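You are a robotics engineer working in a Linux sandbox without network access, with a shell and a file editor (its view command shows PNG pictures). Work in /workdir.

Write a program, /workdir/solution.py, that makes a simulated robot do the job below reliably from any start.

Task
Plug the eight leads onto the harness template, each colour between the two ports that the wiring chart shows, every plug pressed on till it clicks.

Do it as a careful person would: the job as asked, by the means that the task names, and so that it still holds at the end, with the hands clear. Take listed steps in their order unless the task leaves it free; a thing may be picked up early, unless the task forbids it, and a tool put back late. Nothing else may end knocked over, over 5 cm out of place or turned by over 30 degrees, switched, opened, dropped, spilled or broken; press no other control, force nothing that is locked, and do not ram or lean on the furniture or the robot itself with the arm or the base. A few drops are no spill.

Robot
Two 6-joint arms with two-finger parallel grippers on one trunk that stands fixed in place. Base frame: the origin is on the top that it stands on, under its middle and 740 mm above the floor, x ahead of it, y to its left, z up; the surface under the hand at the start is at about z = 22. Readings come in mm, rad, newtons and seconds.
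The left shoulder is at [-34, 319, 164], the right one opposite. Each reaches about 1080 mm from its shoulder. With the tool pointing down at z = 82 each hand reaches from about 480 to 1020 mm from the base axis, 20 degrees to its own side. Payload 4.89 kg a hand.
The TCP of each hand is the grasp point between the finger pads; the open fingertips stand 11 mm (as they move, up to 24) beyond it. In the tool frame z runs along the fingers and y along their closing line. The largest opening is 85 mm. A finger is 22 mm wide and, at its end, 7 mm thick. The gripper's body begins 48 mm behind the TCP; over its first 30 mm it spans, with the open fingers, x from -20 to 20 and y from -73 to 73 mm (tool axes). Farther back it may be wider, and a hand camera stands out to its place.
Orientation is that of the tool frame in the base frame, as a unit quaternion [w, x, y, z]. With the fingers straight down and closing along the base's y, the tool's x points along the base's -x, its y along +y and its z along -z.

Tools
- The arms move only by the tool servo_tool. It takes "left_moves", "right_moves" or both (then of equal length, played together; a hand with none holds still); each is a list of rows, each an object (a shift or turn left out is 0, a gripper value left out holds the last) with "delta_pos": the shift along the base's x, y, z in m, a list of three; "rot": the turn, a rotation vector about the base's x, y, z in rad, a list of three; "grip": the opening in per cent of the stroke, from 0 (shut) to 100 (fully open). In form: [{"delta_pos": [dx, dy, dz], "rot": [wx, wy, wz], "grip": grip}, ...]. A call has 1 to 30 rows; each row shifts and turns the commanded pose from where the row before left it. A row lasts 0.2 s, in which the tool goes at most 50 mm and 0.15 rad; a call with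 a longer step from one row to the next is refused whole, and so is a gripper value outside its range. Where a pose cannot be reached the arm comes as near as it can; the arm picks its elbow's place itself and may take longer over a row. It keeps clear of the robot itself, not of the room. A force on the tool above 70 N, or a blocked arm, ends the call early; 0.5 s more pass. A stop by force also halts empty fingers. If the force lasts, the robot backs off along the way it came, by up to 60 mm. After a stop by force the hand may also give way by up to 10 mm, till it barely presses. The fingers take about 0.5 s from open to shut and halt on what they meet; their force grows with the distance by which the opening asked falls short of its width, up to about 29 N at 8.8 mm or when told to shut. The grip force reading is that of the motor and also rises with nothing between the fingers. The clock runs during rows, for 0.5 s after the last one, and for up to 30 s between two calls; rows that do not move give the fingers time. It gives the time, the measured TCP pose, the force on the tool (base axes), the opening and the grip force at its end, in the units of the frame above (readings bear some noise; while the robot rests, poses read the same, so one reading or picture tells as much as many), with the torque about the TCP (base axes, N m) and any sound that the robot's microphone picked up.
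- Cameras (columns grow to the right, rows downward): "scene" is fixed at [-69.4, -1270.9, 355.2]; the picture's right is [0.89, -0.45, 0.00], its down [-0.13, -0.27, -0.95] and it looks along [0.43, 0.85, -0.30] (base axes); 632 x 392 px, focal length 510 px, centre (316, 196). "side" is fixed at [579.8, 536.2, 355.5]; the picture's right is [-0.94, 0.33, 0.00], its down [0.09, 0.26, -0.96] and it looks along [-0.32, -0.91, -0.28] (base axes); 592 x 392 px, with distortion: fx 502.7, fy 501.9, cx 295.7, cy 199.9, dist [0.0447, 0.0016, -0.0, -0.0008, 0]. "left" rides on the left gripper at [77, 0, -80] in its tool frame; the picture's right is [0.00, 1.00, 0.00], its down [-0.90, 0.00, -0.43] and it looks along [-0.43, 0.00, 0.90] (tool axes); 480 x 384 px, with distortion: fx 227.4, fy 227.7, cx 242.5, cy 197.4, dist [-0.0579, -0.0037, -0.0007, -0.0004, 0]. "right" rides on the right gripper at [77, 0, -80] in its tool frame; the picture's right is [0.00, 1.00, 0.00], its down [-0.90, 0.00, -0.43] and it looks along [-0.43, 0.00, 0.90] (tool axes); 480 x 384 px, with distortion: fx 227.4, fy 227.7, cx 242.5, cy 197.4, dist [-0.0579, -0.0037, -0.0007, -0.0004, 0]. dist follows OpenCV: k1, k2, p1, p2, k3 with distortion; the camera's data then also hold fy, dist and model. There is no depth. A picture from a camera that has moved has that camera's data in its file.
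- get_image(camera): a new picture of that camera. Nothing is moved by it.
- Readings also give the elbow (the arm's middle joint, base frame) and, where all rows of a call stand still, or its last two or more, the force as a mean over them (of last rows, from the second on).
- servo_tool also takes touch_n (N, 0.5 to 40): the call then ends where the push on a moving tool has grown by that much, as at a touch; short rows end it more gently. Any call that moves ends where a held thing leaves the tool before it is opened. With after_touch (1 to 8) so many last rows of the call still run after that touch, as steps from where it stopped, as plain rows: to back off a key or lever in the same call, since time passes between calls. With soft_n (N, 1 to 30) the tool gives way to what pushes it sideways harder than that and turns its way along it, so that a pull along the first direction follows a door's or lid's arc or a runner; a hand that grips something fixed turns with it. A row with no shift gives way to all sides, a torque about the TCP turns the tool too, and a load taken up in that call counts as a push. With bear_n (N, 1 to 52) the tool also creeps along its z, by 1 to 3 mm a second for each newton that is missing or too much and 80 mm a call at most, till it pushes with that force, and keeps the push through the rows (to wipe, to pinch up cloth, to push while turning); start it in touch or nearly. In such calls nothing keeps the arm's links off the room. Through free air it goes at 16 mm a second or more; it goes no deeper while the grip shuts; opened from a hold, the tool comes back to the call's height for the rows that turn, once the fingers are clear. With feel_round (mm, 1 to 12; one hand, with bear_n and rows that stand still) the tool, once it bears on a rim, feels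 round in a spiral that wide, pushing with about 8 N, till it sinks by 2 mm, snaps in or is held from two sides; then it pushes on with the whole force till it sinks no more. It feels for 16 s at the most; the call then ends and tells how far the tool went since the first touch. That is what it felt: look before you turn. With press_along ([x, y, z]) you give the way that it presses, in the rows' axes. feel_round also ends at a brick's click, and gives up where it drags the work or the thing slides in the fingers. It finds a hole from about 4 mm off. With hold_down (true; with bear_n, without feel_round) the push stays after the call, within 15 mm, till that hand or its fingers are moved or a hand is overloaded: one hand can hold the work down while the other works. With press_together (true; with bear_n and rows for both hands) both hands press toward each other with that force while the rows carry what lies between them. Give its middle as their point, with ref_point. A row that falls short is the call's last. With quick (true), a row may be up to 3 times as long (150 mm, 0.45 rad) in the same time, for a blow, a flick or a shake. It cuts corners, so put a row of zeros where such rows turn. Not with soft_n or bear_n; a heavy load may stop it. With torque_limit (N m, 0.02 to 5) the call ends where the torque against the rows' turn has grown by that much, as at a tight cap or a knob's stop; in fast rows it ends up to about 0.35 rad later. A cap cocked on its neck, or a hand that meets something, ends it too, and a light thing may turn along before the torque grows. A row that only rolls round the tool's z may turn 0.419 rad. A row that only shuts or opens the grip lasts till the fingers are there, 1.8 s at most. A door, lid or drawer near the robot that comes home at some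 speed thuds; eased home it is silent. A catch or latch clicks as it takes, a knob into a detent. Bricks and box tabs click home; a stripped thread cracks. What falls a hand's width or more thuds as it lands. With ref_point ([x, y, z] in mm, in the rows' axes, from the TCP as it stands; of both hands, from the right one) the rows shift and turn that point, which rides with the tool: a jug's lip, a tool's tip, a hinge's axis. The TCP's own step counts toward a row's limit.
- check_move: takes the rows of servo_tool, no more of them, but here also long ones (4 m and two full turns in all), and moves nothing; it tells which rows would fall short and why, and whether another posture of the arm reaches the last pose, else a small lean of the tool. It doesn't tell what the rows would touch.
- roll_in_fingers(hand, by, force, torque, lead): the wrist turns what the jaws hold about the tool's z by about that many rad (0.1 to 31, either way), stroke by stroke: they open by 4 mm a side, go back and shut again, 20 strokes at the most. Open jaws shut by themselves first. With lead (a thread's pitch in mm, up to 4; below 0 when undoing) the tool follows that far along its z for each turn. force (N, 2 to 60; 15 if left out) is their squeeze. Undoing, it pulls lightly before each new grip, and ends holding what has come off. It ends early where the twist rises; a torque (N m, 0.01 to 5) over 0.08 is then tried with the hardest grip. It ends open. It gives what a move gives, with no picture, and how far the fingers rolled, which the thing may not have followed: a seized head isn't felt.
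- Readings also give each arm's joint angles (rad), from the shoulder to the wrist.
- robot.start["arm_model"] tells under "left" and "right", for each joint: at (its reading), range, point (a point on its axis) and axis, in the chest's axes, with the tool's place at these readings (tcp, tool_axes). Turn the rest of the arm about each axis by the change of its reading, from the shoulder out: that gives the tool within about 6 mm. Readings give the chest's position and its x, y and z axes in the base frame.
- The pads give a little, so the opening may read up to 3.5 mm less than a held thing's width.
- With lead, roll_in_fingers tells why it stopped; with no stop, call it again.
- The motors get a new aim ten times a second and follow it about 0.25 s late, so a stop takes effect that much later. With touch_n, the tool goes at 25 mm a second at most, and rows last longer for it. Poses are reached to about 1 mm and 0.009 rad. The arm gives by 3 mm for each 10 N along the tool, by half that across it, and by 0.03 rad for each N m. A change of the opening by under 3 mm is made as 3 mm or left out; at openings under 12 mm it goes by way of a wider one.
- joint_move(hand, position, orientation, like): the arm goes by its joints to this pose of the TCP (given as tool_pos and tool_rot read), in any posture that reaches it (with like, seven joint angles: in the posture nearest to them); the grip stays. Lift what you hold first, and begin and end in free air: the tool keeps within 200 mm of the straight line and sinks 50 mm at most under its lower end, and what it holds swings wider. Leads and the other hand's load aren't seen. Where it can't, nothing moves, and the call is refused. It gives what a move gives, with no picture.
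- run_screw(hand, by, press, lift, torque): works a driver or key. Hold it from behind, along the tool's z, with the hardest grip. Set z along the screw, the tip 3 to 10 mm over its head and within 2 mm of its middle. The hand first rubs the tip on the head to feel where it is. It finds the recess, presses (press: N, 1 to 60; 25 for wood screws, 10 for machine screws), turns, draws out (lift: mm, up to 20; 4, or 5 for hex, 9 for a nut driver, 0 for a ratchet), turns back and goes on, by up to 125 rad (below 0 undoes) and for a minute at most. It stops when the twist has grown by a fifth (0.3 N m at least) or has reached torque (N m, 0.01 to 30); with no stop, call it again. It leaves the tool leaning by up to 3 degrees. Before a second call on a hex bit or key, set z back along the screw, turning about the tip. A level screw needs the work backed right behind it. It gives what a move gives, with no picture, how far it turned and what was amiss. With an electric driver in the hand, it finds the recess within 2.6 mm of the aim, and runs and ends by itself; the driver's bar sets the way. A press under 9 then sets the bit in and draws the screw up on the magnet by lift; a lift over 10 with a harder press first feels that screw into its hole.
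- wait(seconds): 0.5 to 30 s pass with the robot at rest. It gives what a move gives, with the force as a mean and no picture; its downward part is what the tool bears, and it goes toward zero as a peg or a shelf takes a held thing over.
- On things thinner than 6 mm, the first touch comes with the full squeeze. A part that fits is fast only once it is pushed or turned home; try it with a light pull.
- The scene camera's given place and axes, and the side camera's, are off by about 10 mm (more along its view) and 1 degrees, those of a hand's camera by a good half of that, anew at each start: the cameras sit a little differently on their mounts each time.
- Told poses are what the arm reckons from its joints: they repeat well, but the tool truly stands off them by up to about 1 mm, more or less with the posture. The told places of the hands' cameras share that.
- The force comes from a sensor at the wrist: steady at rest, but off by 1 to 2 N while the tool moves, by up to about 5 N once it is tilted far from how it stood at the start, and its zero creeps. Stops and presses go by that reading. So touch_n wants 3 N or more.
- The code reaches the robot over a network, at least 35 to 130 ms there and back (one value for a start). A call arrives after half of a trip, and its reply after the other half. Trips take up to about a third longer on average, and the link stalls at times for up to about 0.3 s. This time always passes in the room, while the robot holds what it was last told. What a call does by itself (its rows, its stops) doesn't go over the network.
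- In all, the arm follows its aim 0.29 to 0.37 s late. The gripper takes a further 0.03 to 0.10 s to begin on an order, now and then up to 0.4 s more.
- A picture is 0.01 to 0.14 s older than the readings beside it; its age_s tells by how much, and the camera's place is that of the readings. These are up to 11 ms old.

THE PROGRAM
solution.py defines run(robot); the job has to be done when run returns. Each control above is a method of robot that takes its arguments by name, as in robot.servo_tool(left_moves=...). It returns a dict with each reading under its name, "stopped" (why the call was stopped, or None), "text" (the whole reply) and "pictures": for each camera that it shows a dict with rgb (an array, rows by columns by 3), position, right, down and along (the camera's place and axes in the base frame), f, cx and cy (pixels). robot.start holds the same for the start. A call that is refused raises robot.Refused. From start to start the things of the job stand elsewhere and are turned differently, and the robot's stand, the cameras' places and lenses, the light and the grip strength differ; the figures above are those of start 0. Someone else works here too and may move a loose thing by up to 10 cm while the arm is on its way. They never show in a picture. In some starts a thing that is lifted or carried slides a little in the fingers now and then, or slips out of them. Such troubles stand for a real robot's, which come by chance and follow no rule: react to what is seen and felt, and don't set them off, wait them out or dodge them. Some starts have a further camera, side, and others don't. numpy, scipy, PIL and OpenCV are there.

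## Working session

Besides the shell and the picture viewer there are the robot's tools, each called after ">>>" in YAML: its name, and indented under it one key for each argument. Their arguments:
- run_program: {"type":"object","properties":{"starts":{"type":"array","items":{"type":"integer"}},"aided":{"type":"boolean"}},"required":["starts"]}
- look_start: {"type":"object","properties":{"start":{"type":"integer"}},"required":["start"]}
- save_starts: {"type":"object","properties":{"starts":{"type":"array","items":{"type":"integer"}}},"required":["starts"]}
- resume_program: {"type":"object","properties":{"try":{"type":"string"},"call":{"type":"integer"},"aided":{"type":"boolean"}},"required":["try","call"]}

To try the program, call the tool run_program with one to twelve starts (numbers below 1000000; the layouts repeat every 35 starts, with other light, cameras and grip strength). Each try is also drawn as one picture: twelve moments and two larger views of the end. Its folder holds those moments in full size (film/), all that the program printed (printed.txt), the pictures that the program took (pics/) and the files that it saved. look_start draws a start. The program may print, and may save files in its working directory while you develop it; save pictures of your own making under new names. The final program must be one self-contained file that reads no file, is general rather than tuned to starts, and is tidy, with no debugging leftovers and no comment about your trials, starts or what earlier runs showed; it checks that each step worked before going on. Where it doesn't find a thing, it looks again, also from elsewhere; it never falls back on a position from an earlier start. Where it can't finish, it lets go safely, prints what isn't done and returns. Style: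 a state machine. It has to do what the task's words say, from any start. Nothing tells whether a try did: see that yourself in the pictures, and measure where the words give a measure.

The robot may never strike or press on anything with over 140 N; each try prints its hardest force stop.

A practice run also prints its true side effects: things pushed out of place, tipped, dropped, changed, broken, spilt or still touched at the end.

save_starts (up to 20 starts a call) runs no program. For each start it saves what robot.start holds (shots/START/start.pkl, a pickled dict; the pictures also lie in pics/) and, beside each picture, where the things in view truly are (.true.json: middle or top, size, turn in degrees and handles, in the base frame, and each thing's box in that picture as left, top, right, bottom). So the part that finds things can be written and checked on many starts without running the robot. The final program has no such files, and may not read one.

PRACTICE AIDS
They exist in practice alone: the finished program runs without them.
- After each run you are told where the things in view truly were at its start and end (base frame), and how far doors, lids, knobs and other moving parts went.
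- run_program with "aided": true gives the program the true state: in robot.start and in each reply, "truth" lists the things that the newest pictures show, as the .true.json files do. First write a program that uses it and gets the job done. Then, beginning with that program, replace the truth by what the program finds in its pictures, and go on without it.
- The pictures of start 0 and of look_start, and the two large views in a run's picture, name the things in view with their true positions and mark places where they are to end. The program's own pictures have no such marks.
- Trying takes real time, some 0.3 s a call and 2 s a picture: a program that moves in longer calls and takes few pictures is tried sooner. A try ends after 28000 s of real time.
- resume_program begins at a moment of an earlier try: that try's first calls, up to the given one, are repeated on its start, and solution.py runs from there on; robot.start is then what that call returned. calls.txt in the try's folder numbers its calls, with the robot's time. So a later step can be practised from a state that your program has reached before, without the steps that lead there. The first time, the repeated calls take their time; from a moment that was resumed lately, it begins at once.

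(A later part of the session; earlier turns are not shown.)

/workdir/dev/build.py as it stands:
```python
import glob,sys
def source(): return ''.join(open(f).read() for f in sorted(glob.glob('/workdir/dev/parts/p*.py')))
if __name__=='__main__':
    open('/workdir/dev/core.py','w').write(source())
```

```bash
cd /workdir/dev; cat parts/p6_plan.py
```

```text
# ---------------------------------------------------------------- grasps

@dataclass
class Grasp:
    """A hold on a plug, and how the plug then sits in the hand."""
    pose: np.ndarray
    opening: float
    mouth: np.ndarray   # from the fingertips, in tool axes; of a loose hold, the point that is set on the bench
    pitch: float        # at which the held plug is upright; of a loose hold, at which it is put down
    stub: float         # the stub's heading from the yaw, at that pitch
    cost: float
    cover: float = 0.0  # the length of the body between the pads; 0 of a loose hold

    @property
    def firm(self):
        return self.cover >= 10.5

    def over(self, place, yaw):
        """The pose that holds the plug upright with its mouth at that place."""
        return np.r_[place - tool_axes([0, 0, 0, yaw, self.pitch]) @ self.mouth, yaw, self.pitch]

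    def stub_at(self, poses):
        """The end of the held plug's stub, and its direction, at these poses."""
        upright, axes = tool_axes([0, 0, 0, 0, self.pitch]), tool_axes(poses)
        way = axes @ (level(self.stub) @ upright)
        return poses[..., :3] + axes @ (self.mouth + STUB_HEIGHT * upright[2]) + STUB_REACH * way, way


def hold_across(plug, yaw, pitch):
    """The grasp at that yaw and pitch whose pads cover most of the body, or None."""
    axes = tool_axes([0, 0, 0, yaw, pitch])
    axis, stub = plug.axis @ axes, plug.stub @ axes
    axis = unit(axis * [1, 0, 1])
    middles = np.stack(np.meshgrid(np.arange(-12, 12.1, 0.5), 0, np.arange(-12, 8.1, 0.5)), -1).reshape(-1, 3)
    corners = np.array([[-FINGER_HALF_WIDTH, 0, 0], [FINGER_HALF_WIDTH, 0, 0]]) - middles[:, None]
    lying, in_the_way = plug.tilt > 60, abs(stub[1]) > 0.7
    if lying and abs(stub[1]) > 0.45:
        return None
    fits = plug.middle[2] + (corners @ axes[2]).min(1) >= (1.5 if lying else 4.5)
    fits &= BODY_MIDDLE + (corners @ axis).min(1) >= (1.0 if lying else 4.0)
    if in_the_way:
        fits &= middles[:, 2] + axis[2] * (STUB_HEIGHT - BODY_MIDDLE) >= STUB_RADIUS + 0.2
    line = middles[:, None] + axis * (np.arange(COLLAR_HEIGHT + 0.5, HEIGHT) - BODY_MIDDLE)[:, None]
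    covered = ramp(np.minimum(-line[..., 2], FINGER_HALF_WIDTH - abs(line[..., 0])), 0, 3).sum(1)
    covered = np.where(fits, covered - 0.01 * abs(middles[:, 0]), 0)
    if covered.max() < 2.5:
        return None
    middle = middles[covered.argmax()]
    upright = np.degrees(np.arctan2(axis[0], -axis[2]))
    stub = tool_axes([0, 0, 0, 0, upright]) @ stub
    askew = np.degrees(np.arcsin(min(abs(stub[1]), 1)))
    if not in_the_way:
        stub[1] = np.clip(stub[1], -0.45 * abs(stub[0]), 0.45 * abs(stub[0]))
    cost = (14 - covered.max()) / 5 + (upright / 30) ** 2 + (min(askew, 45) / 25) ** 2
    return Grasp(np.r_[plug.middle - axes @ middle, yaw, pitch], 30.0 + 6 * (askew > 30), middle - axis * BODY_MIDDLE,
                 upright, heading(stub), cost, covered.max())


def across_grasps(hand, plug):
    """The grasps across a plug's body that the arm and the room allow, and from which it can be turned upright."""
    if plug.tilt < 25:
        yaws = heading(plug.stub) + np.array([0, -20, 20, -40, 40, -65, 65, 90])
        leans = (0, -15, 15, -30, 25, 35, 45)
    else:
        yaws, leans = heading(plug.axis) + np.array([0, -10, 10]), (-35, -30, -25, -15, 0, 15, 30, 45, 50, 55, 60)
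    grasps = []
    for yaw, lean in itertools.product(hand.nearest_turn(plug.middle, np.r_[yaws, yaws + 180]), leans):
        pitch = lean + np.degrees(np.arctan2(plug.axis @ level(yaw), plug.axis[2]))
        grasp = hold_across(plug, yaw, pitch) if -41 < pitch < 66 else None
        if grasp:
            grasp.cost += (plug.axis @ level(yaw + 90) / 0.15) ** 2 * (plug.tilt >= 25)
            grasp.cost += 4 * ramp(pitch, 35, 50) * (not grasp.firm)
            grasps.append(grasp)
    return with_room(hand, grasps)


def end_pinches(hand, plug):
    """Holds on the top end of a lying plug, clear of its stub, from which it is put down all but upright."""
    yaw, pitch = hand.nearest_turn(plug.middle, heading(plug.axis) + 180), -6.0
    axes, grasps = tool_axes([0, 0, 0, yaw, pitch]), []
    edge = plug.at(STUB_HEIGHT + STUB_RADIUS + TUNE["gap"])
    tip = np.r_[edge[:2], max(edge[2] - 1, RADIUS)] + FINGER_HALF_WIDTH * axes[:, 0] + 3.7 * axes[:, 2]
    for final in TUNE["finals"]:
        final_axes = tool_axes([0, 0, 0, yaw, final])
        turned = final_axes @ axes.T @ plug.axes
        foot = (plug.middle - tip) @ axes + lowest_point(np.zeros(3), turned) * final_axes[2]
        grasps.append(Grasp(np.r_[tip, yaw, pitch], 24.0, foot, final, heading(turned[:, 0]) - yaw, (74 - final) / 3, 4.0))
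    return with_room(hand, grasps, narrowings=(0, 3))


def with_room(hand, grasps, narrowings=(0, 6)):
    """Those grasps that the hand can come down to and shut in, dearer where it is tight."""
    kept = []
    for grasp in grasps:
        if hand.margin(grasp.pose, 2 * RADIUS, skip=("pins",))[0] < 0:
            continue
        for narrower in narrowings:
            room = hand.margin([grasp.pose, shifted(grasp.pose, 40 * UP)], grasp.opening - narrower).min()
            if room > 0.5:
                grasp.opening -= narrower
                grasp.cost += narrower / 6 + 2 * ramp(room, 5, 0)
                kept.append(grasp)
                break
    return sorted(kept, key=lambda g: g.cost)


def loose_grasps(hand, plug, floor=0.0):
    """Grasps that will lift a plug though not turn it upright. One on its head is put down with its stub up."""
    grasps, on_head = [], plug.tilt > 120
    for turn, pitch in itertools.product(range(0, 360, 90 if 60 < plug.tilt < 120 else 20), (0, -20, 20, -35, 35)):
        yaw = hand.nearest_turn(plug.middle, heading(plug.axis) + turn)
        final = np.clip(pitch - 90 * on_head * np.sign(plug.stub @ level(yaw)), -40, 60)
        axes, final_axes = tool_axes([0, 0, 0, yaw, pitch]), tool_axes([0, 0, 0, yaw, final])
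        corner, final_corner = FINGER_HALF_WIDTH * abs(np.sin(np.radians([pitch, final])))
        turned = final_axes @ axes.T @ plug.axes
        cost = 4 * (plug.stub @ axes[:, 1]) ** 2 + (9 - abs(final - pitch) / 10 if on_head else (pitch / 20) ** 2)
        for aside in (0, -6, 6):
            tip = np.r_[plug.middle[:2], floor + max(3.2 + 0.8 * corner, 2 + corner)] + aside * level(yaw)
            middle = (plug.middle - tip) @ axes
            height = max(-lowest_point(np.zeros(3), turned), middle @ final_axes[2] + final_corner + 2)
            grasps.append(Grasp(np.r_[tip, yaw, pitch], 36.0, middle - height * final_axes[2], final,
                                heading(-turned[:, 2] if on_head else plug.stub) - yaw, cost + abs(aside) / 4))
    return with_room(hand, grasps)


# ---------------------------------------------------------------- leads

def arc_headings(chord, length, side):
    """A cord's heading all along it, if it bows in an arc to the left (1) or the right (-1) of its chord."""
    half = brentq(lambda a: np.sin(a) / a - min(np.linalg.norm(chord) / length, 0.99), 0.01, np.pi)
    return heading(chord) + side * np.degrees(half) * np.linspace(1, -1, 40)


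def arc(start, end, length, side):
    return start + np.cumsum(level(arc_headings(end - start, length, side)), 0) * length / 40


@dataclass
class Lead:
    colour: str
    ports: dict                                  # name -> place of the pin's foot
    seated: dict = field(default_factory=dict)   # name -> heading of the plug's stub
    side: int = 1                                # the cord is to bow left (1) or right of the way between the ports
    buried: float = 0.0                          # above 0 once another cord was seen to lie across it
    kinked: float = 0.0                          # the length that kinks take from it, raised when it gets taut
    moves: int = 0                               # how often its next plug was set aside
    setbacks: int = 0
    lost: int = 0                                # how often in a row none of its plugs was found
    failures: list = field(default_factory=list)  # the poses of grasps that came to nothing
    shunned: np.ndarray = None                   # the place of a plug by which the lead would not come free

    @property
    def span(self):
        first, second = self.ports.values()
        return second - first

    @property
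    def length(self):
        return np.linalg.norm(self.span) + SLACK - self.kinked

    @property
    def free_ports(self):
        return [name for name in self.ports if name not in self.seated]

    @property
    def anchor(self):
        return self.ports[next(iter(self.seated))] + UP * STUB_HEIGHT

    def reaches(self, place):
        return not self.seated or np.linalg.norm(place - self.anchor) < self.length + self.kinked + 25

    def shuns(self, place):
        return self.shunned is not None and np.linalg.norm((place - self.shunned)[:2]) < 25

    def warily(self, grasps):
        """The grasps, best first, made dearer where they are like one that failed."""
        for grasp in grasps:
            grasp.cost += 3 * sum((abs(grasp.pose - pose) < (15, 15, 15, 25, 18)).all() for pose in self.failures)
        return sorted(grasps, key=lambda grasp: grasp.cost)

    def bow(self, side):
        return arc(*self.ports.values(), self.length, side)

    def stub_wish(self, port):
        """The heading that the stub at that port should have for the cord to bow as planned."""
        first, *_, last = arc_headings(self.span, self.length, 0.85 * self.side)
        return first if port == next(iter(self.ports)) else last + 180

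    def turn_wish(self, plug, port):
        """How far to turn the second plug on its way so that the cord gets no twist."""
        def bend(place, stub):
            chord = heading(place - self.anchor)
            return wrap(chord - next(iter(self.seated.values()))) + wrap(stub + 180 - chord)
        return bend(self.ports[port], self.stub_wish(port)) - bend(plug.middle, heading(plug.stub))

    def slack(self, grasp, poses):
        """The length of cord to spare between the seated plug and the held one."""
        fixed = level(next(iter(self.seated.values())))
        end, held = grasp.stub_at(poses)
        chord = end - self.anchor - STUB_REACH * fixed
        bends = np.arccos(np.clip([unit(chord) @ fixed, -(unit(chord) * held).sum(-1)], -1, 1))
        return self.length - 2 * STUB_REACH - np.linalg.norm(chord, axis=-1) - 9 * (bends - np.sin(bends)).sum(0)


@dataclass
class Plan:
    """What to do with a plug: seat it at a port with that yaw or, without a port, put it down at that pose."""
    plug: Plug
    grasp: Grasp
    cost: float
    port: str = None
    yaw: float = None
    pose: np.ndarray = None
    spot: np.ndarray = None   # where the lead's other plug is to rest till its turn
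    way: list = None          # the way on which it is set there


def plan_seating(hand, lead, plug, grasps, port):
    """The best of these grasps for seating a plug at a port, with the yaw there, or None."""
    place, wish, best = lead.ports[port], lead.stub_wish(port), None
    astray = np.array([0, -12, 12, -25, 25, -40, 40, -55, 55, -75, 75, -100, 100, -130, 130, 180])
    for grasp in grasps:
        if best and grasp.cost > best.cost:
            break
        yaws = hand.nearest_turn(place, wish + astray - grasp.stub)
        poses = [grasp.over(place + UP * height, yaw) for height in (2, HOVER, 110) for yaw in yaws]
        room = hand.margin(poses, RELEASE, skip=("pins",)).reshape(3, -1).min(0)
        costs = grasp.cost + np.minimum((astray / 35) ** 2, abs(astray) / 20) + 2 * ramp(room, 8, 0)
        costs += 2 * ramp(hand.leeway(poses[:len(yaws)], PUSH), 3, -3)
        if lead.seated:
            twist = abs(yaws - astray - grasp.pose[3] - lead.turn_wish(plug, port))
            costs += 4 * ramp(twist, 150, 300)
        costs[room < 1.5] = np.inf
        if costs.min() < (best.cost if best else np.inf):
            best = Plan(plug, grasp, costs.min(), port, yaws[costs.argmin()])
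    return best


def spot_costs(hand, elbow_room, spots):
    """How ill suited these places on the bench are for putting a plug down and taking it up again."""
    room = hand.room
    from_base = np.linalg.norm((spots - hand.arm.shoulder)[..., :2], axis=-1)
    solid = room.gap(spots + UP * 20, skip=set(room.layers) - {"clutter"})
    return (5 * ramp(elbow_room[room.cells(spots)], 36, 0) ** 2 + 14 * ramp(room.beside("board", spots), 70, 0) ** 2
            + 14 * ramp(solid, 110, 0) ** 2 + 14 * ramp(room.beside("edge", spots), 70, 0) ** 2
            + 8 * ramp(from_base, 340, 200) ** 2)


def best_apart(spots, costs, count, gap):
    """(cost, spot) of the cheapest spots that lie that far apart."""
    spots, costs, best = spots.reshape(-1, 3), costs.flatten(), []
    for _ in range(count):
        best.append((costs.min(), spots[costs.argmin()]))
        costs[np.linalg.norm(spots - best[-1][1], axis=1) < gap] += 1000
    return best


def resting_spots(hand, elbow_room, lead, port, wish):
    """(cost, spot) of places where the second plug may rest, best in the wished heading from the first one's port."""
    turns, shares = np.meshgrid(np.arange(-180, 180, 4.0), np.arange(0.55, 0.88, 0.04))
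    ways = level(wish + turns)
    spots = lead.ports[port] * [1, 1, 0] + ways * shares[..., None] * lead.length
    costs = sum(spot_costs(hand, elbow_room, spots + ways * by) for by in (0, DRAG)) * 0.6
    return best_apart(spots, costs + (turns / 70) ** 2 + 5 * (0.87 - shares), 8, 28)


def plan_lay_out(hand, elbow_room, lead, plan):
    """Adds to a first plug's plan how the hanging one is set down and dragged upright; tells whether it can be."""
    grasp, port, length = plan.grasp, lead.ports[plan.port], lead.length
    hover = grasp.over(port + UP * HOVER, plan.yaw)
    stations = [(OVERHANG - DRAG, length + 60), (OVERHANG - DRAG, length - 18), (0.36 * length - DRAG, 0.93 * length - 12),
                (0.57 * length - 0.7 * DRAG, 0.82 * length - 9), (0.75 * length - 0.3 * DRAG, 0.66 * length - 6),
                (0.87 * length, 0.5 * length - 3)]
    options = itertools.product(resting_spots(hand, elbow_room, lead, plan.port, plan.yaw + grasp.stub),
                                ((1, 0), (0.8, 0.5), (0.5, 2), (0, 4)), ((6, 0), (5, 0.3), (3, 1.5)))
    for cost, spot, share, last in sorted(((a + b + c, spot, share, last) for (a, spot), (share, b), (last, c) in options),
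                                          key=lambda option: option[0]):
        yaw = plan.yaw + share * wrap(heading(spot - port) - plan.yaw - grasp.stub)
        way = [grasp.over(spot - level(yaw + grasp.stub) * back + UP * height, yaw) for back, height in stations[:last]]
        way += [np.r_[hover[:2], max(0.4 * length, hover[2]), hover[3:]], hover]
        if hand.margin(way, RELEASE).min() > 1 and hand.margin(hand.steps(way, 100), RELEASE).min() > 1:
            plan.cost, plan.spot, plan.way = plan.cost + cost, spot, way
            return True
    return False


def plan_drawing(hand, lead, plug, other):
    """The way on which the held plug draws its cord out from under the template; empty if it lies clear of it."""
    room, chord = hand.room, (plug.middle - other) * [1, 1, 0]
    side = np.sign(wrap(heading(plug.stub) - heading(-chord)))
    lies = np.vstack([arc(plug.middle, other, lead.length, side), np.linspace(plug.middle, other)])
    if room.beside("board", lies).min() > 6:
        return []
    along = np.arange(15, lead.length, 5.0)
    for turn in sorted(np.arange(-120, 121, 6.0), key=abs):
        if (room.beside("board", other + along[:, None] * level(heading(chord) + turn)) < np.minimum(0.3 * along, 30)).any():
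            continue
        share = np.linspace(0, 1, 7)[1:]
        radii = np.linalg.norm(chord) + share ** 3 * (lead.length - 8 - np.linalg.norm(chord))
        shifts = radii[:, None] * level(heading(chord) + share * turn) - chord
        way = [shifted(hand.pose, shift) for shift in shifts]
        if hand.margin(hand.steps([hand.pose] + way, 100), RELEASE, skip=("loose",)).min() > 1:
            return way
    return []


def plan_setting(hand, elbow_room, lead, plug, grasp, near, cord):
    """The plan to put a plug down near a place, with its stub toward a point of its cord, or None."""
    spots = (near * [1, 1, 0] + box_grid((-180, 181, -180, 181), 9.0)).reshape(-1, 3)
    costs = spot_costs(hand, elbow_room, spots) + np.linalg.norm((spots - near)[:, :2], axis=1) / 30
    costs += 6 * ramp(hand.room.beside("loose", spots), 35, 5) + 50 * (hand.room.beside("board", spots) < 15)
    if lead.seated:
        costs += 50 * ramp(np.linalg.norm(spots - lead.anchor, axis=1), lead.length - 35, lead.length + 15)
    best, turns = None, np.arange(-140, 141, 20.0)
    for cost, spot in best_apart(spots, costs, 14, 17):
        yaws = hand.nearest_turn(spot, heading(cord - spot) + turns - grasp.stub)
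        poses = np.array([grasp.over(spot, yaw) for yaw in yaws])
        room = np.minimum(*(hand.margin(poses + [0, 0, height, 0, 0], grasp.opening) for height in (1, 45)))
        costs = grasp.cost + cost + (turns / 55) ** 2 + ((yaws - grasp.pose[3]) / 120) ** 2 + 1000 * (room < 3)
        if costs.min() < (best.cost if best else 1000):
            best = Plan(plug, grasp, costs.min(), pose=poses[costs.argmin()])
    return best


def plan_swing(hand, lead, grasp, hover):
    """A way for the second plug to its pin on which the cord is neither taut nor trailing."""
    share = np.linspace(0, 1, 15)[:, None]
    hump = np.minimum(1, 4 * np.minimum(share, 1 - share))
    outward = unit(((hand.pose + hover)[:3] / 2 - hand.arm.shoulder) * [1, 1, 0])
    heights = np.arange(max(hover[2], 65), 340, 4.0)
    for out, lean, late in itertools.product((0, 35, 70, -35), (hover[4], 0, 20), (1, 2, 0.5)):
        way = hand.pose + (hover - hand.pose) * share
        way[:, :3] += hump * out * outward
        way[:, 3:4] = hand.pose[3] + (hover[3] - hand.pose[3]) * share ** late
        way[:, 4:] += hump * (lean - way[:, 4:])
        slack = lead.slack(grasp, (way * [1, 1, 0, 1, 1])[:, None] + heights[:, None] * [0, 0, 1, 0, 0])
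        way[:, 2] = heights[np.maximum((slack > 42).sum(1) - 1, 0)]
        way = list(way[1:]) + [hover]
        poses = hand.steps([hand.pose] + way, 60, 25)[1:]
        if hand.margin(poses, RELEASE).min() > 1.5 and lead.slack(grasp, poses[4:]).min() > 0:
            return way
    raise Stuck("the cord allows no way to the port")
```

```bash
cd /workdir/dev; cat parts/p7_job.py
```

```text
# ---------------------------------------------------------------- the job

class State(Enum):
    MAKE_ROOM = auto()
    FIND_TEMPLATE = auto()
    READ_CHART = auto()
    SURVEY = auto()
    CHOOSE = auto()
    LOCATE = auto()
    SEARCH = auto()
    PICK = auto()
    SET_ASIDE = auto()
    LAY_OUT = auto()
    BRING = auto()
    PLUG_IN = auto()
    PRESS = auto()
    CHECK = auto()
    RECOVER = auto()
    WITHDRAW = auto()
    REPORT = auto()
    DONE = auto()


HANDLING = (State.PICK, State.SET_ASIDE, State.LAY_OUT, State.BRING, State.PLUG_IN, State.PRESS)


class Job:
    """The state machine: each state is the method of its name, and gives the next state."""

    def __init__(self, robot):
        self.robot, self.hand = robot, Hand(robot)
        self.eyes, self.room = Eyes(self.hand), self.hand.room
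        self.leads, self.lead = [], None
        self.plan = None
        self.haven = None                 # near where the held plug may be put down, and a point of its cord
        self.resume = State.MAKE_ROOM     # where to go on after a setback
        self.failed, self.setbacks = None, 0

    @property
    def grasp(self):
        return self.plan and self.plan.grasp

    def run(self):
        state = State.MAKE_ROOM
        while state is not State.DONE:
            try:
                self.robot.note("==", state.name, self.lead and self.lead.colour)  #D
                state = getattr(self, state.name.lower())()
            except (Stuck, self.robot.Refused):
                self.robot.trouble(state.name, self.lead and self.lead.colour)  #D
                self.failed, self.setbacks = state, self.setbacks + 1
                if state is State.WITHDRAW:
                    state = State.REPORT
                else:
                    state = State.RECOVER if self.setbacks < ALL_PATIENCE + 5 else State.WITHDRAW

    # -------------------------------------------------------- getting to know the bench

    def make_room(self):
        """Takes the left hand up and out of the right arm's way."""
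        shift = (PARKED - self.hand.reply["left_tool_pos"]) / 1000
        count = int(np.linalg.norm(shift) / 0.048) + 1
        self.hand.reply = self.robot.servo_tool(left_moves=[{"delta_pos": list(shift / count)}] * count)
        if np.linalg.norm(PARKED - self.hand.reply["left_tool_pos"]) > 50:
            raise Stuck("the left hand is still in the way")
        return State.FIND_TEMPLATE

    def find_template(self):
        self.resume = State.FIND_TEMPLATE
        self.eyes.find_board()
        self.robot.keep("cal", (self.eyes.board, self.hand.mount, self.eyes.balance))  #D
        return State.READ_CHART

    def read_chart(self):
        self.eyes.find_wiring()
        self.leads = [Lead(colour, {name: on_board(self.eyes.board, [*PORTS[name], DISC_TOP - BOARD_TOP])
                                    for name in names}) for colour, names in self.eyes.wiring.items()]
        self.map_things()
        return State.SURVEY

    def survey(self):
        self.resume = State.SURVEY
        self.eyes.references = self.eyes.board_views()
        self.robot.keep("board", ("empty", self.robot.pics(len(self.eyes.stations))))  #D
        self.eyes.survey()
        e = self.eyes; self.robot.keep("survey", (e.bench.copy(), e.bare.copy(), dict(e.loose), self.room.layers["clutter"][1] < 0, e.chart))  #D
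        self.resume = State.CHOOSE
        return State.CHOOSE

    def seats(self):
        return [lead.ports[port] for lead in self.leads for port in lead.seated]

    def map_things(self, but=None):
        """Puts the pins and the plugs into the room's maps, but for the plug at that place."""
        self.room.put_posts("pins", PIN_TOP, 3, [lead.ports[p] for lead in self.leads for p in lead.free_ports])
        self.room.put_posts("seated", DISC_TOP + HEIGHT, RADIUS, self.seats())
        self.room.put_posts("loose", HEIGHT, RADIUS + 2, [p for places in self.eyes.loose.values() for p in places
                                                          if but is None or np.linalg.norm((p - but)[:2]) > 9])

    # -------------------------------------------------------- what to take next

    def choose(self):
        """Goes on with a lead that is half done, else takes one that lies on top and can keep off the free pins."""
        if self.hand.pops:
            return State.CHECK
        options = []
        for lead in self.leads:
            if not lead.free_ports or lead.setbacks >= PATIENCE:
                continue
            pins = [other.ports[p] for other in self.leads if other is not lead for p in other.free_ports]
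            elbow_room = self.eyes.elbow_room(lead.colour)
            for lead.side in [lead.side] if lead.seated else [1, -1]:
                clear = np.linalg.norm(lead.bow(lead.side)[:, None] - np.array(pins + [UP * 1000]), axis=-1).min()
                rest = min(resting_spots(self.hand, elbow_room, lead, p, lead.stub_wish(p))[0][0] for p in lead.free_ports)
                cost = 12 * ramp(clear, 42, 0) + rest + 40 * lead.buried + 3 * lead.setbacks + 70 * lead.lost
                options.append((cost - 100 * len(lead.seated) - 20 * bool(lead.moves), lead.side, lead))
        if not options or self.setbacks >= ALL_PATIENCE:
            return State.WITHDRAW
        _, side, self.lead = min(options, key=lambda option: option[0])
        self.lead.side = side
        self.robot.note("options", *[f"{o[2].colour}{o[1]:+d}:{o[0]:.1f}" for o in sorted(options, key=lambda o: o[0])[:6]])  #D
        return State.LOCATE

    def locate(self):
        """Looks where the lead's loose plugs were last seen, and on the template if one is missing there."""
        lead, eyes = self.lead, self.eyes
        known = [p for p in eyes.loose[lead.colour] if lead.reaches(p)]
        view = eyes.glance(known[:2]) if known else None
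        places = [p for p in eyes.loose[lead.colour] if lead.reaches(p)]
        if view and len(places) > 1 and not (lead.seated or lead.buried or lead.moves):
            whole = eyes.wholeness(view, lead.colour)
            self.robot.note("whole", whole)  #D
            if whole < 0.55:
                lead.buried = 1.0 - whole
                return State.CHOOSE
        if len(places) < len(lead.free_ports) and (lead.seated or lead.setbacks) and self.plan_for_stray(0.6):
            return State.PICK
        return State.PICK if self.plan_for(places) else State.SEARCH

    def search(self):
        """Looks for the lead all over the bench and the template, and follows up mere hints of its colour."""
        lead, eyes = self.lead, self.eyes
        centre, reach = (lead.anchor, lead.length + 25) if lead.seated else (eyes.board[:3], 700)
        self.map_things()
        if lead.seated and not lead.lost and self.plan_for(eyes.hunches(lead.colour, centre, reach)):
            return State.PICK
        eyes.survey()
        self.map_things()
        places = [p for p in eyes.loose[lead.colour] if lead.reaches(p)]
        if self.plan_for(places + eyes.hunches(lead.colour, centre, reach)):
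            return State.PICK
        if self.plan_for_stray(0.45 if lead.lost < 2 else 0.3):
            return State.PICK
        lead.lost += 1
        lead.setbacks += lead.lost - 1
        raise Stuck("no plug of that colour can be got at")

    def haven_for(self, plug):
        cord = self.eyes.cord_toward(self.lead.colour, plug.middle)
        return plug.middle, plug.middle + 55 * level(heading(plug.stub)) if cord is None else cord

    def plans_for(self, plug):
        """The ways to seat a plug or, failing that, to set it aside so that it can be taken better."""
        hand, lead, elbow_room = self.hand, self.lead, self.eyes.elbow_room(self.lead.colour)
        self.map_things(but=plug.middle)
        grasps = lead.warily(across_grasps(hand, plug))
        plans = [plan_seating(hand, lead, plug, [g for g in grasps if g.firm], port) for port in lead.free_ports]
        plans = [plan for plan in plans if plan and (lead.seated or plan_lay_out(hand, elbow_room, lead, plan))]
        if not plans or plug.tilt > 60:
            pinches = lead.warily(end_pinches(hand, plug)) if 60 < plug.tilt < 120 else []
            for grasp in pinches + grasps[:2] + lead.warily(loose_grasps(hand, plug))[:2]:
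                plan = plan_setting(hand, elbow_room, lead, plug, grasp, *self.haven_for(plug))
                if plan:
                    plan.cost += 8 + 42 * (not plans) + 15 * (not grasp.cover)
                    plans.append(plan)
        for plan in plans:
            plan.cost += 200 * lead.shuns(plug.middle)
        return plans

    def plan_for(self, places):
        """Looks closely at plugs on the bench and plans for the handiest; tells whether there is one."""
        lead, eyes, plans = self.lead, self.eyes, []
        self.map_things()
        for place in sorted(places[:2], key=lambda p: 100 * lead.shuns(p) - min(self.room.gap(p[None], ("loose",))[0], 60)) + places[2:]:
            plug = eyes.examine(lead.colour, place)
            self.robot.exam(lead.colour, place, plug)  #D
            eyes.loose[lead.colour] = [p for p in eyes.loose[lead.colour] if p is not place]
            if plug:
                eyes.loose[lead.colour].append(plug.middle)
                plans += self.plans_for(plug)
                if any(plan.port and plan.grasp.cost < 2.5 and plan.cost < 50 for plan in plans):
                    break
        if plans:
            self.plan = min(plans, key=lambda plan: plan.cost)
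            self.haven = self.haven_for(self.plan.plug)
            self.map_things(but=self.plan.plug.middle)
            self.robot.plan(self)  #D
        return bool(plans)

    def plan_for_stray(self, least):
        """Plans to take a plug of the lead off the template; tells whether there is one that likely."""
        hand, lead, eyes = self.hand, self.lead, self.eyes
        likelihood, place = eyes.stray(lead.colour, self.seats())
        self.robot.note("stray", lead.colour, likelihood, place)  #D
        if likelihood < least:
            return False
        self.map_things()
        plug, elbow_room = Plug(place, np.eye(3)), eyes.elbow_room(lead.colour)
        floor = max(place[2] - 16, BOARD_TOP + 3 * (self.room.beside("pins", place) < 28))
        port = next(iter(lead.seated), min(lead.ports, key=lambda name: np.linalg.norm(lead.ports[name] - place)))
        _, near = resting_spots(hand, elbow_room, lead, port, lead.stub_wish(port))[0]
        if not lead.seated and eyes.loose[lead.colour]:
            near = 0.6 * eyes.loose[lead.colour][0] + 0.4 * place
        for grasp in lead.warily(loose_grasps(hand, plug, floor))[:5]:
            plan = plan_setting(hand, elbow_room, lead, plug, grasp, near, place)
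            if plan:
                self.plan, self.haven = plan, (near, place)
                self.robot.plan(self)  #D
                return True
        return False

    # -------------------------------------------------------- carrying a plug

    def check_hold(self):
        if self.hand.width < RADIUS:
            raise Stuck("the fingers are empty")

    def pull(self, *way, force=7):
        """Carries the plug gently along a way on which its cord may catch."""
        if self.hand.move(*way, touch_n=force):
            self.lead.kinked = min(self.lead.kinked + 20 * len(self.lead.seated), 40)
            raise Stuck("the cord is caught")
        self.check_hold()

    def let_go(self, opening):
        self.hand.grip(opening)
        self.hand.move(shifted(self.hand.pose, 32 * UP), speed=60)

    def mouth(self):
        tip, axes = self.hand.measured()
        return tip + axes @ self.grasp.mouth

    def pick(self):
        hand, grasp, lead, middle = self.hand, self.grasp, self.lead, self.plan.plug.middle
        on_template = middle[2] > BOARD_TOP
        lead.lost = 0
        hand.travel(shifted(grasp.pose, 35 * UP), opening=grasp.opening, lowest=60, rest=2)
        if hand.move(grasp.pose, speed=25, touch_n=6):
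            if hand.pose[2] > grasp.pose[2] + (2.5 if grasp.cover else 6):
                raise Stuck("the fingers met something on their way down")
            hand.move(shifted(hand.pose, (0.5 if grasp.cover else 3) * UP))
        hand.shut(gently=on_template)
        self.robot.snap("gripped", self)  #D
        self.check_hold()
        if grasp.cover and abs(hand.width - 2 * RADIUS) > 1.5:
            hand.grip(grasp.opening)
            raise Stuck("the plug lay askew in the fingers")
        self.eyes.loose[lead.colour] = [p for p in self.eyes.loose[lead.colour] if p is not middle]
        start, tight = hand.pose, 20 - self.room.beside("board", middle)
        if tight > 0 and not on_template:
            ways = level(np.arange(0, 360, 15.0))
            start = shifted(start, ways[self.room.beside("board", middle + 30 * ways).argmax()] * tight + 2 * UP)
            self.pull(start)
        if on_template:
            self.pull(shifted(start, 14 * UP), force=28)
        inward = unit((self.haven[1] - start[:3]) * [1, 1, 0]) * (tight < 0)
        self.pull(shifted(start, 15 * UP), shifted(start, 40 * UP + 6 * inward))
        if not self.plan.port:
            return State.SET_ASIDE
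        return State.BRING if lead.seated else State.LAY_OUT

    def set_aside(self):
        """Puts the held plug down on the bench, upright if the hold allows, where it can be taken better."""
        hand, lead, plan = self.hand, self.lead, self.plan
        if plan.port:
            plan = plan_setting(hand, self.eyes.elbow_room(lead.colour), lead, plan.plug, plan.grasp, *self.haven)
        if plan is None:
            raise Stuck("there is no place to put the plug down")
        self.robot.note("setting", plan.pose, "from", self.haven)  #D
        height = max(min(hand.pose[2], 85) if lead.seated else hand.pose[2], 45)
        self.pull(*hand.route(shifted(plan.pose, 20 * UP), RELEASE, height, over_board=height - 20))
        hand.move(shifted(plan.pose, -1.5 * UP), speed=15, touch_n=3)
        self.robot.note("set at", hand.pose[2] - plan.pose[2])  #D
        self.robot.snap("set", self)  #D
        place = self.mouth() * [1, 1, 0] + UP * BODY_MIDDLE
        self.eyes.loose[lead.colour].insert(0, place)
        if self.failed in (State.PICK, State.LAY_OUT) and not lead.seated:
            lead.shunned = place
        self.let_go(max(self.grasp.opening, RELEASE))
        lead.moves += 1
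        lead.setbacks += lead.moves > 3
        self.failed = None
        return State.CHOOSE

    def lay_out(self):
        """Lifts the whole lead, drags its other plug upright on the bench and brings the held one over its pin."""
        hand, plan, lead = self.hand, self.plan, self.lead
        high, down, *way = plan.way
        other = (self.eyes.loose[lead.colour] or [self.haven[1]])[0]
        drawing = plan_drawing(hand, lead, plan.plug, other) if self.eyes.loose[lead.colour] else []
        self.robot.note("layout", len(plan.way), drawing[-1:])  #D
        if drawing:
            self.pull(*drawing)
            self.haven = self.mouth(), other
            self.robot.snap("drawn", self)  #D
        peeled = np.r_[other[:2] + OVERHANG * unit((hand.pose[:3] - other)[:2]), high[2], hand.pose[3], plan.grasp.pitch]
        midway = (hand.pose + peeled) / 2 + 0.3 * (peeled - hand.pose) * [-0.6, -0.6, 0, 0, 0]
        if hand.margin(hand.steps([hand.pose, midway, peeled], 100)[2:], RELEASE).min() > 2:
            self.pull(midway, peeled)
        else:
            self.pull(hand.route(high, RELEASE, high[2], over_board=high[2] - 40)[0])
        self.eyes.lifted(lead.colour)
        for each in self.leads:
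            each.buried = 0.0
        self.eyes.loose[lead.colour] = [plan.spot + UP * BODY_MIDDLE]
        self.haven = 0.65 * plan.spot + 0.35 * lead.ports[plan.port], plan.spot
        hand.travel(high, lowest=high[2], speed=130, rest=4)
        self.check_hold()
        hand.move(down, speed=50, rest=4)
        self.pull(*way[:-2])
        hand.move(*way[-2:], speed=50, rest=2)
        return State.PLUG_IN

    def bring(self):
        """Swings the second plug over to its pin."""
        hover = self.grasp.over(self.lead.ports[self.plan.port] + UP * HOVER, self.plan.yaw)
        self.pull(*plan_swing(self.hand, self.lead, self.grasp, hover))
        self.hand.move(hover, rest=2)
        return State.PLUG_IN

    # -------------------------------------------------------- seating a plug

    def feel(self, reach):
        """Feels round for the pin and pushes; tells whether the plug sank or was held."""
        ended = self.hand.send([{}] * 3, bear_n=PUSH, feel_round=reach, press_along=[0, 0, -1]) or ""
        self.robot.note("felt", (self.mouth() - self.lead.ports[self.plan.port]) @ spin(self.plan.yaw), self.hand.clicks)  #D
        self.check_hold()
        return "sank" in ended

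    def plug_in(self):
        """Feels the plug onto its pin and pushes; lets go of it once it has clicked or the pin holds it."""
        hand, grasp, plan = self.hand, self.grasp, self.plan
        aim = self.lead.ports[plan.port] + UP * (PIN_TOP - DISC_TOP + 4)
        self.robot.snap("hover", self)  #D
        hand.clicks = 0
        for reach in (4, 7):
            self.check_hold()
            hand.move(grasp.over(aim, plan.yaw), speed=25, touch_n=5)
            sank, first = self.feel(reach), self.mouth()
            if hand.clicks or sank and (self.feel(4) and np.linalg.norm((self.mouth() - first)[:2]) < 2.5 or hand.clicks):
                self.let_go(RELEASE)
                return State.PRESS
            self.robot.snap("missed", self)  #D
            if first[2] < aim[2] - 8:
                aim = aim - 3.5 * unit((first - aim) * [1, 1, 0])
            hand.move(grasp.over(aim + 6 * UP, plan.yaw), speed=25, rest=1)
        raise Stuck("the plug does not find its pin")

    def touch_top(self, port, turn=0):
        """Brings the shut fingers down on the plug at a port; gives how far it stands proud, or None without one."""
        hand, top = self.hand, port + UP * HEIGHT
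        options = np.array([(*top, yaw, pitch) for pitch in (0, 15, -15, 25, -25, 35, -35, 45)
                            for yaw in np.r_[hand.pose[3], hand.arm.bearing(top) + np.arange(-160, 161, 20)]])
        options[:, :3] += tool_axes(options)[:, :, 0] * FINGER_HALF_WIDTH * np.sign(options[:, 4:])
        room = np.minimum(hand.margin(options + [0, 0, 4, 0, 0], 0), hand.margin(options + [0, 0, 20, 0, 0], 0))
        costs = abs(options[:, 4]) + abs(abs(options[:, 3] - hand.pose[3]) - turn) / 15 + 1000 * (room < 3)
        pose = options[np.argmin(costs + 100 * ramp(hand.leeway(options, HARDEST_PUSH), 4, -12))]
        hand.travel(shifted(pose, 15 * UP), opening=0, rest=2)
        return hand.pose[2] - pose[2] if hand.move(shifted(pose, -3 * UP), speed=12, touch_n=5) else None

    def push_home(self, proud):
        """Presses on the touched plug harder and harder, and rocks it on the way, till it clicks or is down."""
        hand, lowest = self.hand, self.hand.measured()[0][2] - proud - 2
        steps = [-2 * UP] * 5 + [3 * level(a) for a in (0.0, 180.0, 180.0, 0.0, 90.0, 270.0, 270.0, 90.0)] + [-1.5 * UP] * 6
        with contextlib.suppress(Stuck):
            for step in steps:
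                if hand.clicks or hand.force[2] > HARDEST_PUSH or hand.measured()[0][2] < lowest:
                    break
                hand.move(shifted(hand.pose, step), speed=10)
        self.robot.note("pressed", hand.force, hand.measured()[0], hand.clicks)  #D

    def back_off(self):
        self.hand.move(np.r_[self.hand.pose[:2], DISC_TOP + HEIGHT + 35, self.hand.pose[3:]], speed=60, rest=1)

    def press(self):
        """Presses on the plug's top with the shut fingers, unless it has clicked already."""
        hand, plan, lead = self.hand, self.plan, self.lead
        for turn in (0, 90):
            if hand.clicks:
                break
            proud = self.touch_top(lead.ports[plan.port], turn)
            self.robot.note("top", proud)  #D
            on_pin = proud is not None and 0.8 < proud < 8.5
            if on_pin:
                self.push_home(proud)
            self.back_off()
            if not on_pin:
                break
        if not hand.clicks:
            raise Stuck("the plug did not click")
        lead.seated[plan.port] = plan.yaw + self.grasp.stub
        lead.moves, lead.shunned, self.failed = 0, None, None
        self.robot.note("seated", lead.colour, plan.port)  #D
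        if not lead.free_ports:
            self.eyes.lifted(lead.colour)
        self.map_things()
        return State.CHOOSE

    def check(self):
        """After a plug was heard to come off, feels which ones still sit and presses home those that stand proud."""
        hand = self.hand
        for lead, port in [(lead, port) for lead in self.leads for port in lead.seated]:
            hand.clicks, proud = 0, self.touch_top(lead.ports[port])
            self.robot.note("checked", lead.colour, port, proud)  #D
            if proud is not None and proud > 1.8:
                self.push_home(proud)
            self.back_off()
            if proud is None or proud > 3.5 and not hand.clicks:
                del lead.seated[port]
                lead.setbacks += 1
        hand.pops = 0
        self.map_things()
        return State.CHOOSE

    # -------------------------------------------------------- when something goes wrong, and at the end

    def free_hand(self):
        """Lowers what the hand holds as far as it can, lets go and rises."""
        hand = self.hand
        if hand.opening == 0 and hand.width > RADIUS:
            poses = hand.pose - np.outer(np.arange(0, hand.pose[2], 4.0), [0, 0, 1, 0, 0])
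            poses = poses[:np.argmax(np.r_[hand.margin(poses, RELEASE) < 6, True])]
            if len(poses):
                hand.move(poses[-1], touch_n=4)
        hand.grip(max(RELEASE, hand.width + 8))
        hand.move(shifted(hand.pose, UP * max(100 - hand.pose[2], 10)), speed=60, rest=1)

    def recover(self):
        """Puts a plug that is still held down on the bench, else frees the hand and has things looked at again."""
        hand, lead, handled = self.hand, self.lead, self.failed in HANDLING
        self.robot.snap("trouble", self)  #D
        hand.follow()
        if lead:
            lead.setbacks += 1
        if handled:
            lead.failures.append(self.grasp.pose)
            if hand.opening == 0 and hand.width > RADIUS and self.failed is not State.SET_ASIDE:
                return State.SET_ASIDE
            if self.room.beside("board", hand.pose) > 5:
                self.eyes.loose[lead.colour].insert(0, hand.pose[:3] * [1, 1, 0] + UP * BODY_MIDDLE)
        self.free_hand()
        self.failed = None
        return self.resume

    def withdraw(self):
        self.free_hand()
        if self.leads:
            self.hand.travel(np.r_[self.eyes.board[:3] + [20, 0, 170], 0, 15], opening=STROKE, lowest=120, rest=1)
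            self.eyes.board_views(); self.robot.keep("board", ("end", self.robot.pics(len(self.eyes.stations))))  #D
        return State.REPORT

    def report(self):
        missing = [f"the {lead.colour} plug at {port}" for lead in self.leads for port in lead.free_ports]
        if not self.leads:
            print("Not done: no lead is plugged on, as the template or the chart could not be read.")
        else:
            print(f"Not done: {', '.join(missing)}." if missing else "All eight leads are plugged on.")
        return State.DONE


def run(robot):
    Job(robot).run()
```

```bash
cd /workdir/dev; python build.py; cat harness.py; cat st1.py; cat tr.py
```

```text
import pickle,time,sys,traceback,numpy as np
np.set_printoptions(suppress=True,precision=1,linewidth=220)
def desc(f):
    hd=lambda v:np.degrees(np.arctan2(v[1],v[0]))
    return 'none' if f is None else '%s t%.0f top%.0f stub%.0f/%.0f m%.2f %s'%(f.middle,f.tilt,hd(f.axis),hd(f.stub),np.degrees(np.arcsin(f.stub[2])),f.match,getattr(f,'results',[])[:3])
LIMIT=5400
class Proxy:
    def __init__(s,robot):
        s._r=robot; s.t0=time.time(); s.start=robot.start; s.Refused=robot.Refused; s.n=0; s.log=[]; s.truth=robot.start.get('truth'); s.clock=0; s.f=open('trace.txt','w'); s.last=robot.start
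    def __getattr__(s,name):
        def call(**k):
            if time.time()-s.t0>LIMIT or s.n>1800: raise RuntimeError('watchdog')
            s.n+=1; r=getattr(s._r,name)(**k); s.clock=r.get('clock',s.clock)
            if name=='get_image':
                s.truth=r.get('truth'); d=r['pictures'][k['camera']]; d['call']=s.n; d['cam']=k['camera']
                s.log.append(('pic',s.n,{a:b for a,b in d.items() if a!='rgb'},s.truth,{a:b for a,b in s.last.items() if a.startswith('right')}))
                print(s.n,'pic',file=s.f,flush=True)
            elif 'right_tool_pos' in r:
                s.last=r
                extra=[l[:300] for l in r['text'].split('\n') if not l.startswith(('left','right','chest','clock','stopped'))]
                print(s.n,r['clock'],len(k.get('right_moves',[])),{a:b for a,b in k.items() if 'moves' not in a} or '',r['right_tool_pos'],'F',r.get('right_mean force',r['right_contact_force']),'M',r['right_moment'],'op',r['right_opening'],r['right_grasp_force'],(r['stopped'] or '').replace('the force on the tool changed by as much as was asked','TOUCH').split('; the commanded')[0],extra or '',file=s.f,flush=True)
            return r
        return call
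    def note(s,*a,show=False):
        t=' '.join(str(round(float(x),2)) if isinstance(x,(float,np.floating)) else str(x) for x in a)
        print('#',t,file=s.f,flush=True)
        if show: print(t,flush=True)
        if a[0]=='!!' or a[:2]==('==','CHOOSE'): s.save()
    def trouble(s,*a): s.note('!!',*a,str(sys.exc_info()[1])[:150])
    def keep(s,tag,obj): s.log.append((tag,s.n,obj))
    def pics(s,n=1): return [e[1] for e in s.log if e[0]=='pic'][-n:]
    def exam(s,c,p,f):
        if f is not None: f.patches=None; f.results=[(round(r[0]),round(r[1].tilt)) for r in sorted(f.results,key=lambda r:r[0])]
        s.keep('exam',(c,p,s.pics(3),f)); s.note('exam',c,p,desc(f))
    def plan(s,j):
        g,p=j.grasp,j.plan; s.keep('plan',(j.lead.colour,p.plug,g,p))
        s.note('plan',j.lead.colour,'grasp',g.pose,'op',g.opening,'beta',g.pitch,'stub',g.stub,'cost',g.cost,*(('port',p.port,'yaw',p.yaw,'astray',(p.yaw+g.stub-j.lead.stub_wish(p.port)+180)%360-180,'cost',p.cost,'spot',p.spot) if p.port else ('aside',p.pose,p.cost)))
    def snap(s,tag,j):
        j.hand.look(); s.keep('snap',(tag,j.lead and j.lead.colour,s.n,j.grasp,j.plan)); s.note('snap',tag,s.n)
    def plugs(s,c): return [t for t in s.truth or [] if t['name']==c+' plug']
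    def save(s): pickle.dump(s.log,open('log.pkl','wb'))
def guarded(fn):
    def run(robot):
        R=Proxy(robot); t0=time.time(); c0=time.process_time()
        try: fn(R)
        except Exception: 
            t=traceback.format_exc(); print(t[-700:]); print(t,file=R.f,flush=True)
        R.note('real',round(time.time()-t0),'cpu',round(time.process_time()-c0),'sim',R.clock); R.save()
    return run
def loadlog(run):
    import cv2
    L=pickle.load(open(run+'/log.pkl','rb'))
    import glob,os
    files=sorted((f for f in glob.glob(run+'/pics/*_right.png') if int(os.path.basename(f).split('_')[0])>0),key=lambda f:int(os.path.basename(f).split('_')[0]))
    ents=[e for e in L if e[0]=='pic' and e[2]['cam']=='right']
    files=files[len(files)-len(ents):] if len(files)>len(ents) else files
    idx={e[1]:(e,f) for e,f in zip(ents,files)}
    class Pics(dict):
        order=[e[1] for e in ents]
        def __missing__(s,n):
            e,f=idx[n]; d=dict(e[2]); d['rgb']=cv2.imread(f)[:,:,::-1].copy(); d['truth']=e[3]; d['state']=e[4]; d['file']=f; s[n]=d; return d
    return L,Pics()
def park(R):
    d=(np.array([400,400,380])-R.start['left_tool_pos'])/1000; n=int(np.linalg.norm(d)/.048)+1
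    return R.servo_tool(left_moves=[{'delta_pos':list(d/n)}]*n)
import re,sys,glob,collections
run=sys.argv[1]; only=sys.argv[2:]
for f in sorted(glob.glob(f'../runs/{run}_start*/trace.txt')):
    if only and f.split('start')[1].split('/')[0] not in only: continue
    groups=[]; cur=None; n=0; bad=False
    for l in open(f):
        if l[0]!='#':
            if l.split() and l.split()[0].isdigit(): n=int(l.split()[0])
            if groups and 'passed its limit' in l: groups[-1].append('!!!FORCE'+re.search(r'limit at (\d+)',l)[1]+f'@{n}')
            if groups and 'pop' in l: groups[-1].append(f'!POP@{n}')
            continue
        l=l[2:].strip(); w=l.split()
        if w[0]=='==' and w[1]=='LOCATE' and w[2]!=cur: cur=w[2]; groups.append([f'{cur}@{n}'])
        if not groups:
            if w[0]=='!!': print(l)
            continue
        out=groups[-1]
        if w[0]=='exam':
            m=re.search(r' t(\d+) top(\S+) stub(\S+)/(\S+) m(\S+)',l)
            out.append('-' if not m else 'S' if int(m[1])<25 else 'H' if int(m[1])>150 else f'L{m[4]}' if 65<int(m[1])<115 else f'T{m[1]}')
        elif w[0]=='plan': out.append('[%s%s]'%(re.search(r'beta (\S+)',l)[1].split('.')[0],'' if 'port' in l else 'x' if 'op 36' in l else 'a'))
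        elif w[0]=='layout': out.append('LAY' if w[1:3]==['1','6'] else 'LAY(%s,%s)'%(w[1],w[2]))
        elif w[0]=='seated': out.append('OK')
        elif w[0]=='stray': out.append('y'+w[2])
        elif w[0]=='!!': out.append('!'+w[1][:4]+':'+w[-1][:7]+f'@{n}')
    print('==',f.split('/')[2],n)
    for g in groups:
        if any(x[0]=='!' for x in g) or len(g)>13: print('  ',' '.join(g[:60]))
import sys,re
for a in sys.argv[1:]:
    run,lo,hi=a.split(':'); n=0; print('--',a)
    for l in open(f'/workdir/runs/{run.replace("_","_start")}/trace.txt'):
        if l[0].isdigit(): n=int(l.split()[0])
        if int(lo)<=n<=int(hi) and not l.strip().endswith('pic') and not l.startswith(('# ==','# snap','# opt')):
            l=re.sub(r"\[?'stops so far[^']*'\]?|\(right hand\)|'press_along': \[0, 0, -1\]|the force on the tool|\(the readings[^)]*\)",'',l)
            l=re.sub(r'^(\d+) [\d.]+ ',r'\1 ',l); l=re.sub(r'M \[[^]]*\] ','',l); l=re.sub(r'(\.\d)\d+',r'\1',l)
            print(re.sub(' +',' ',l).strip()[:170])
```

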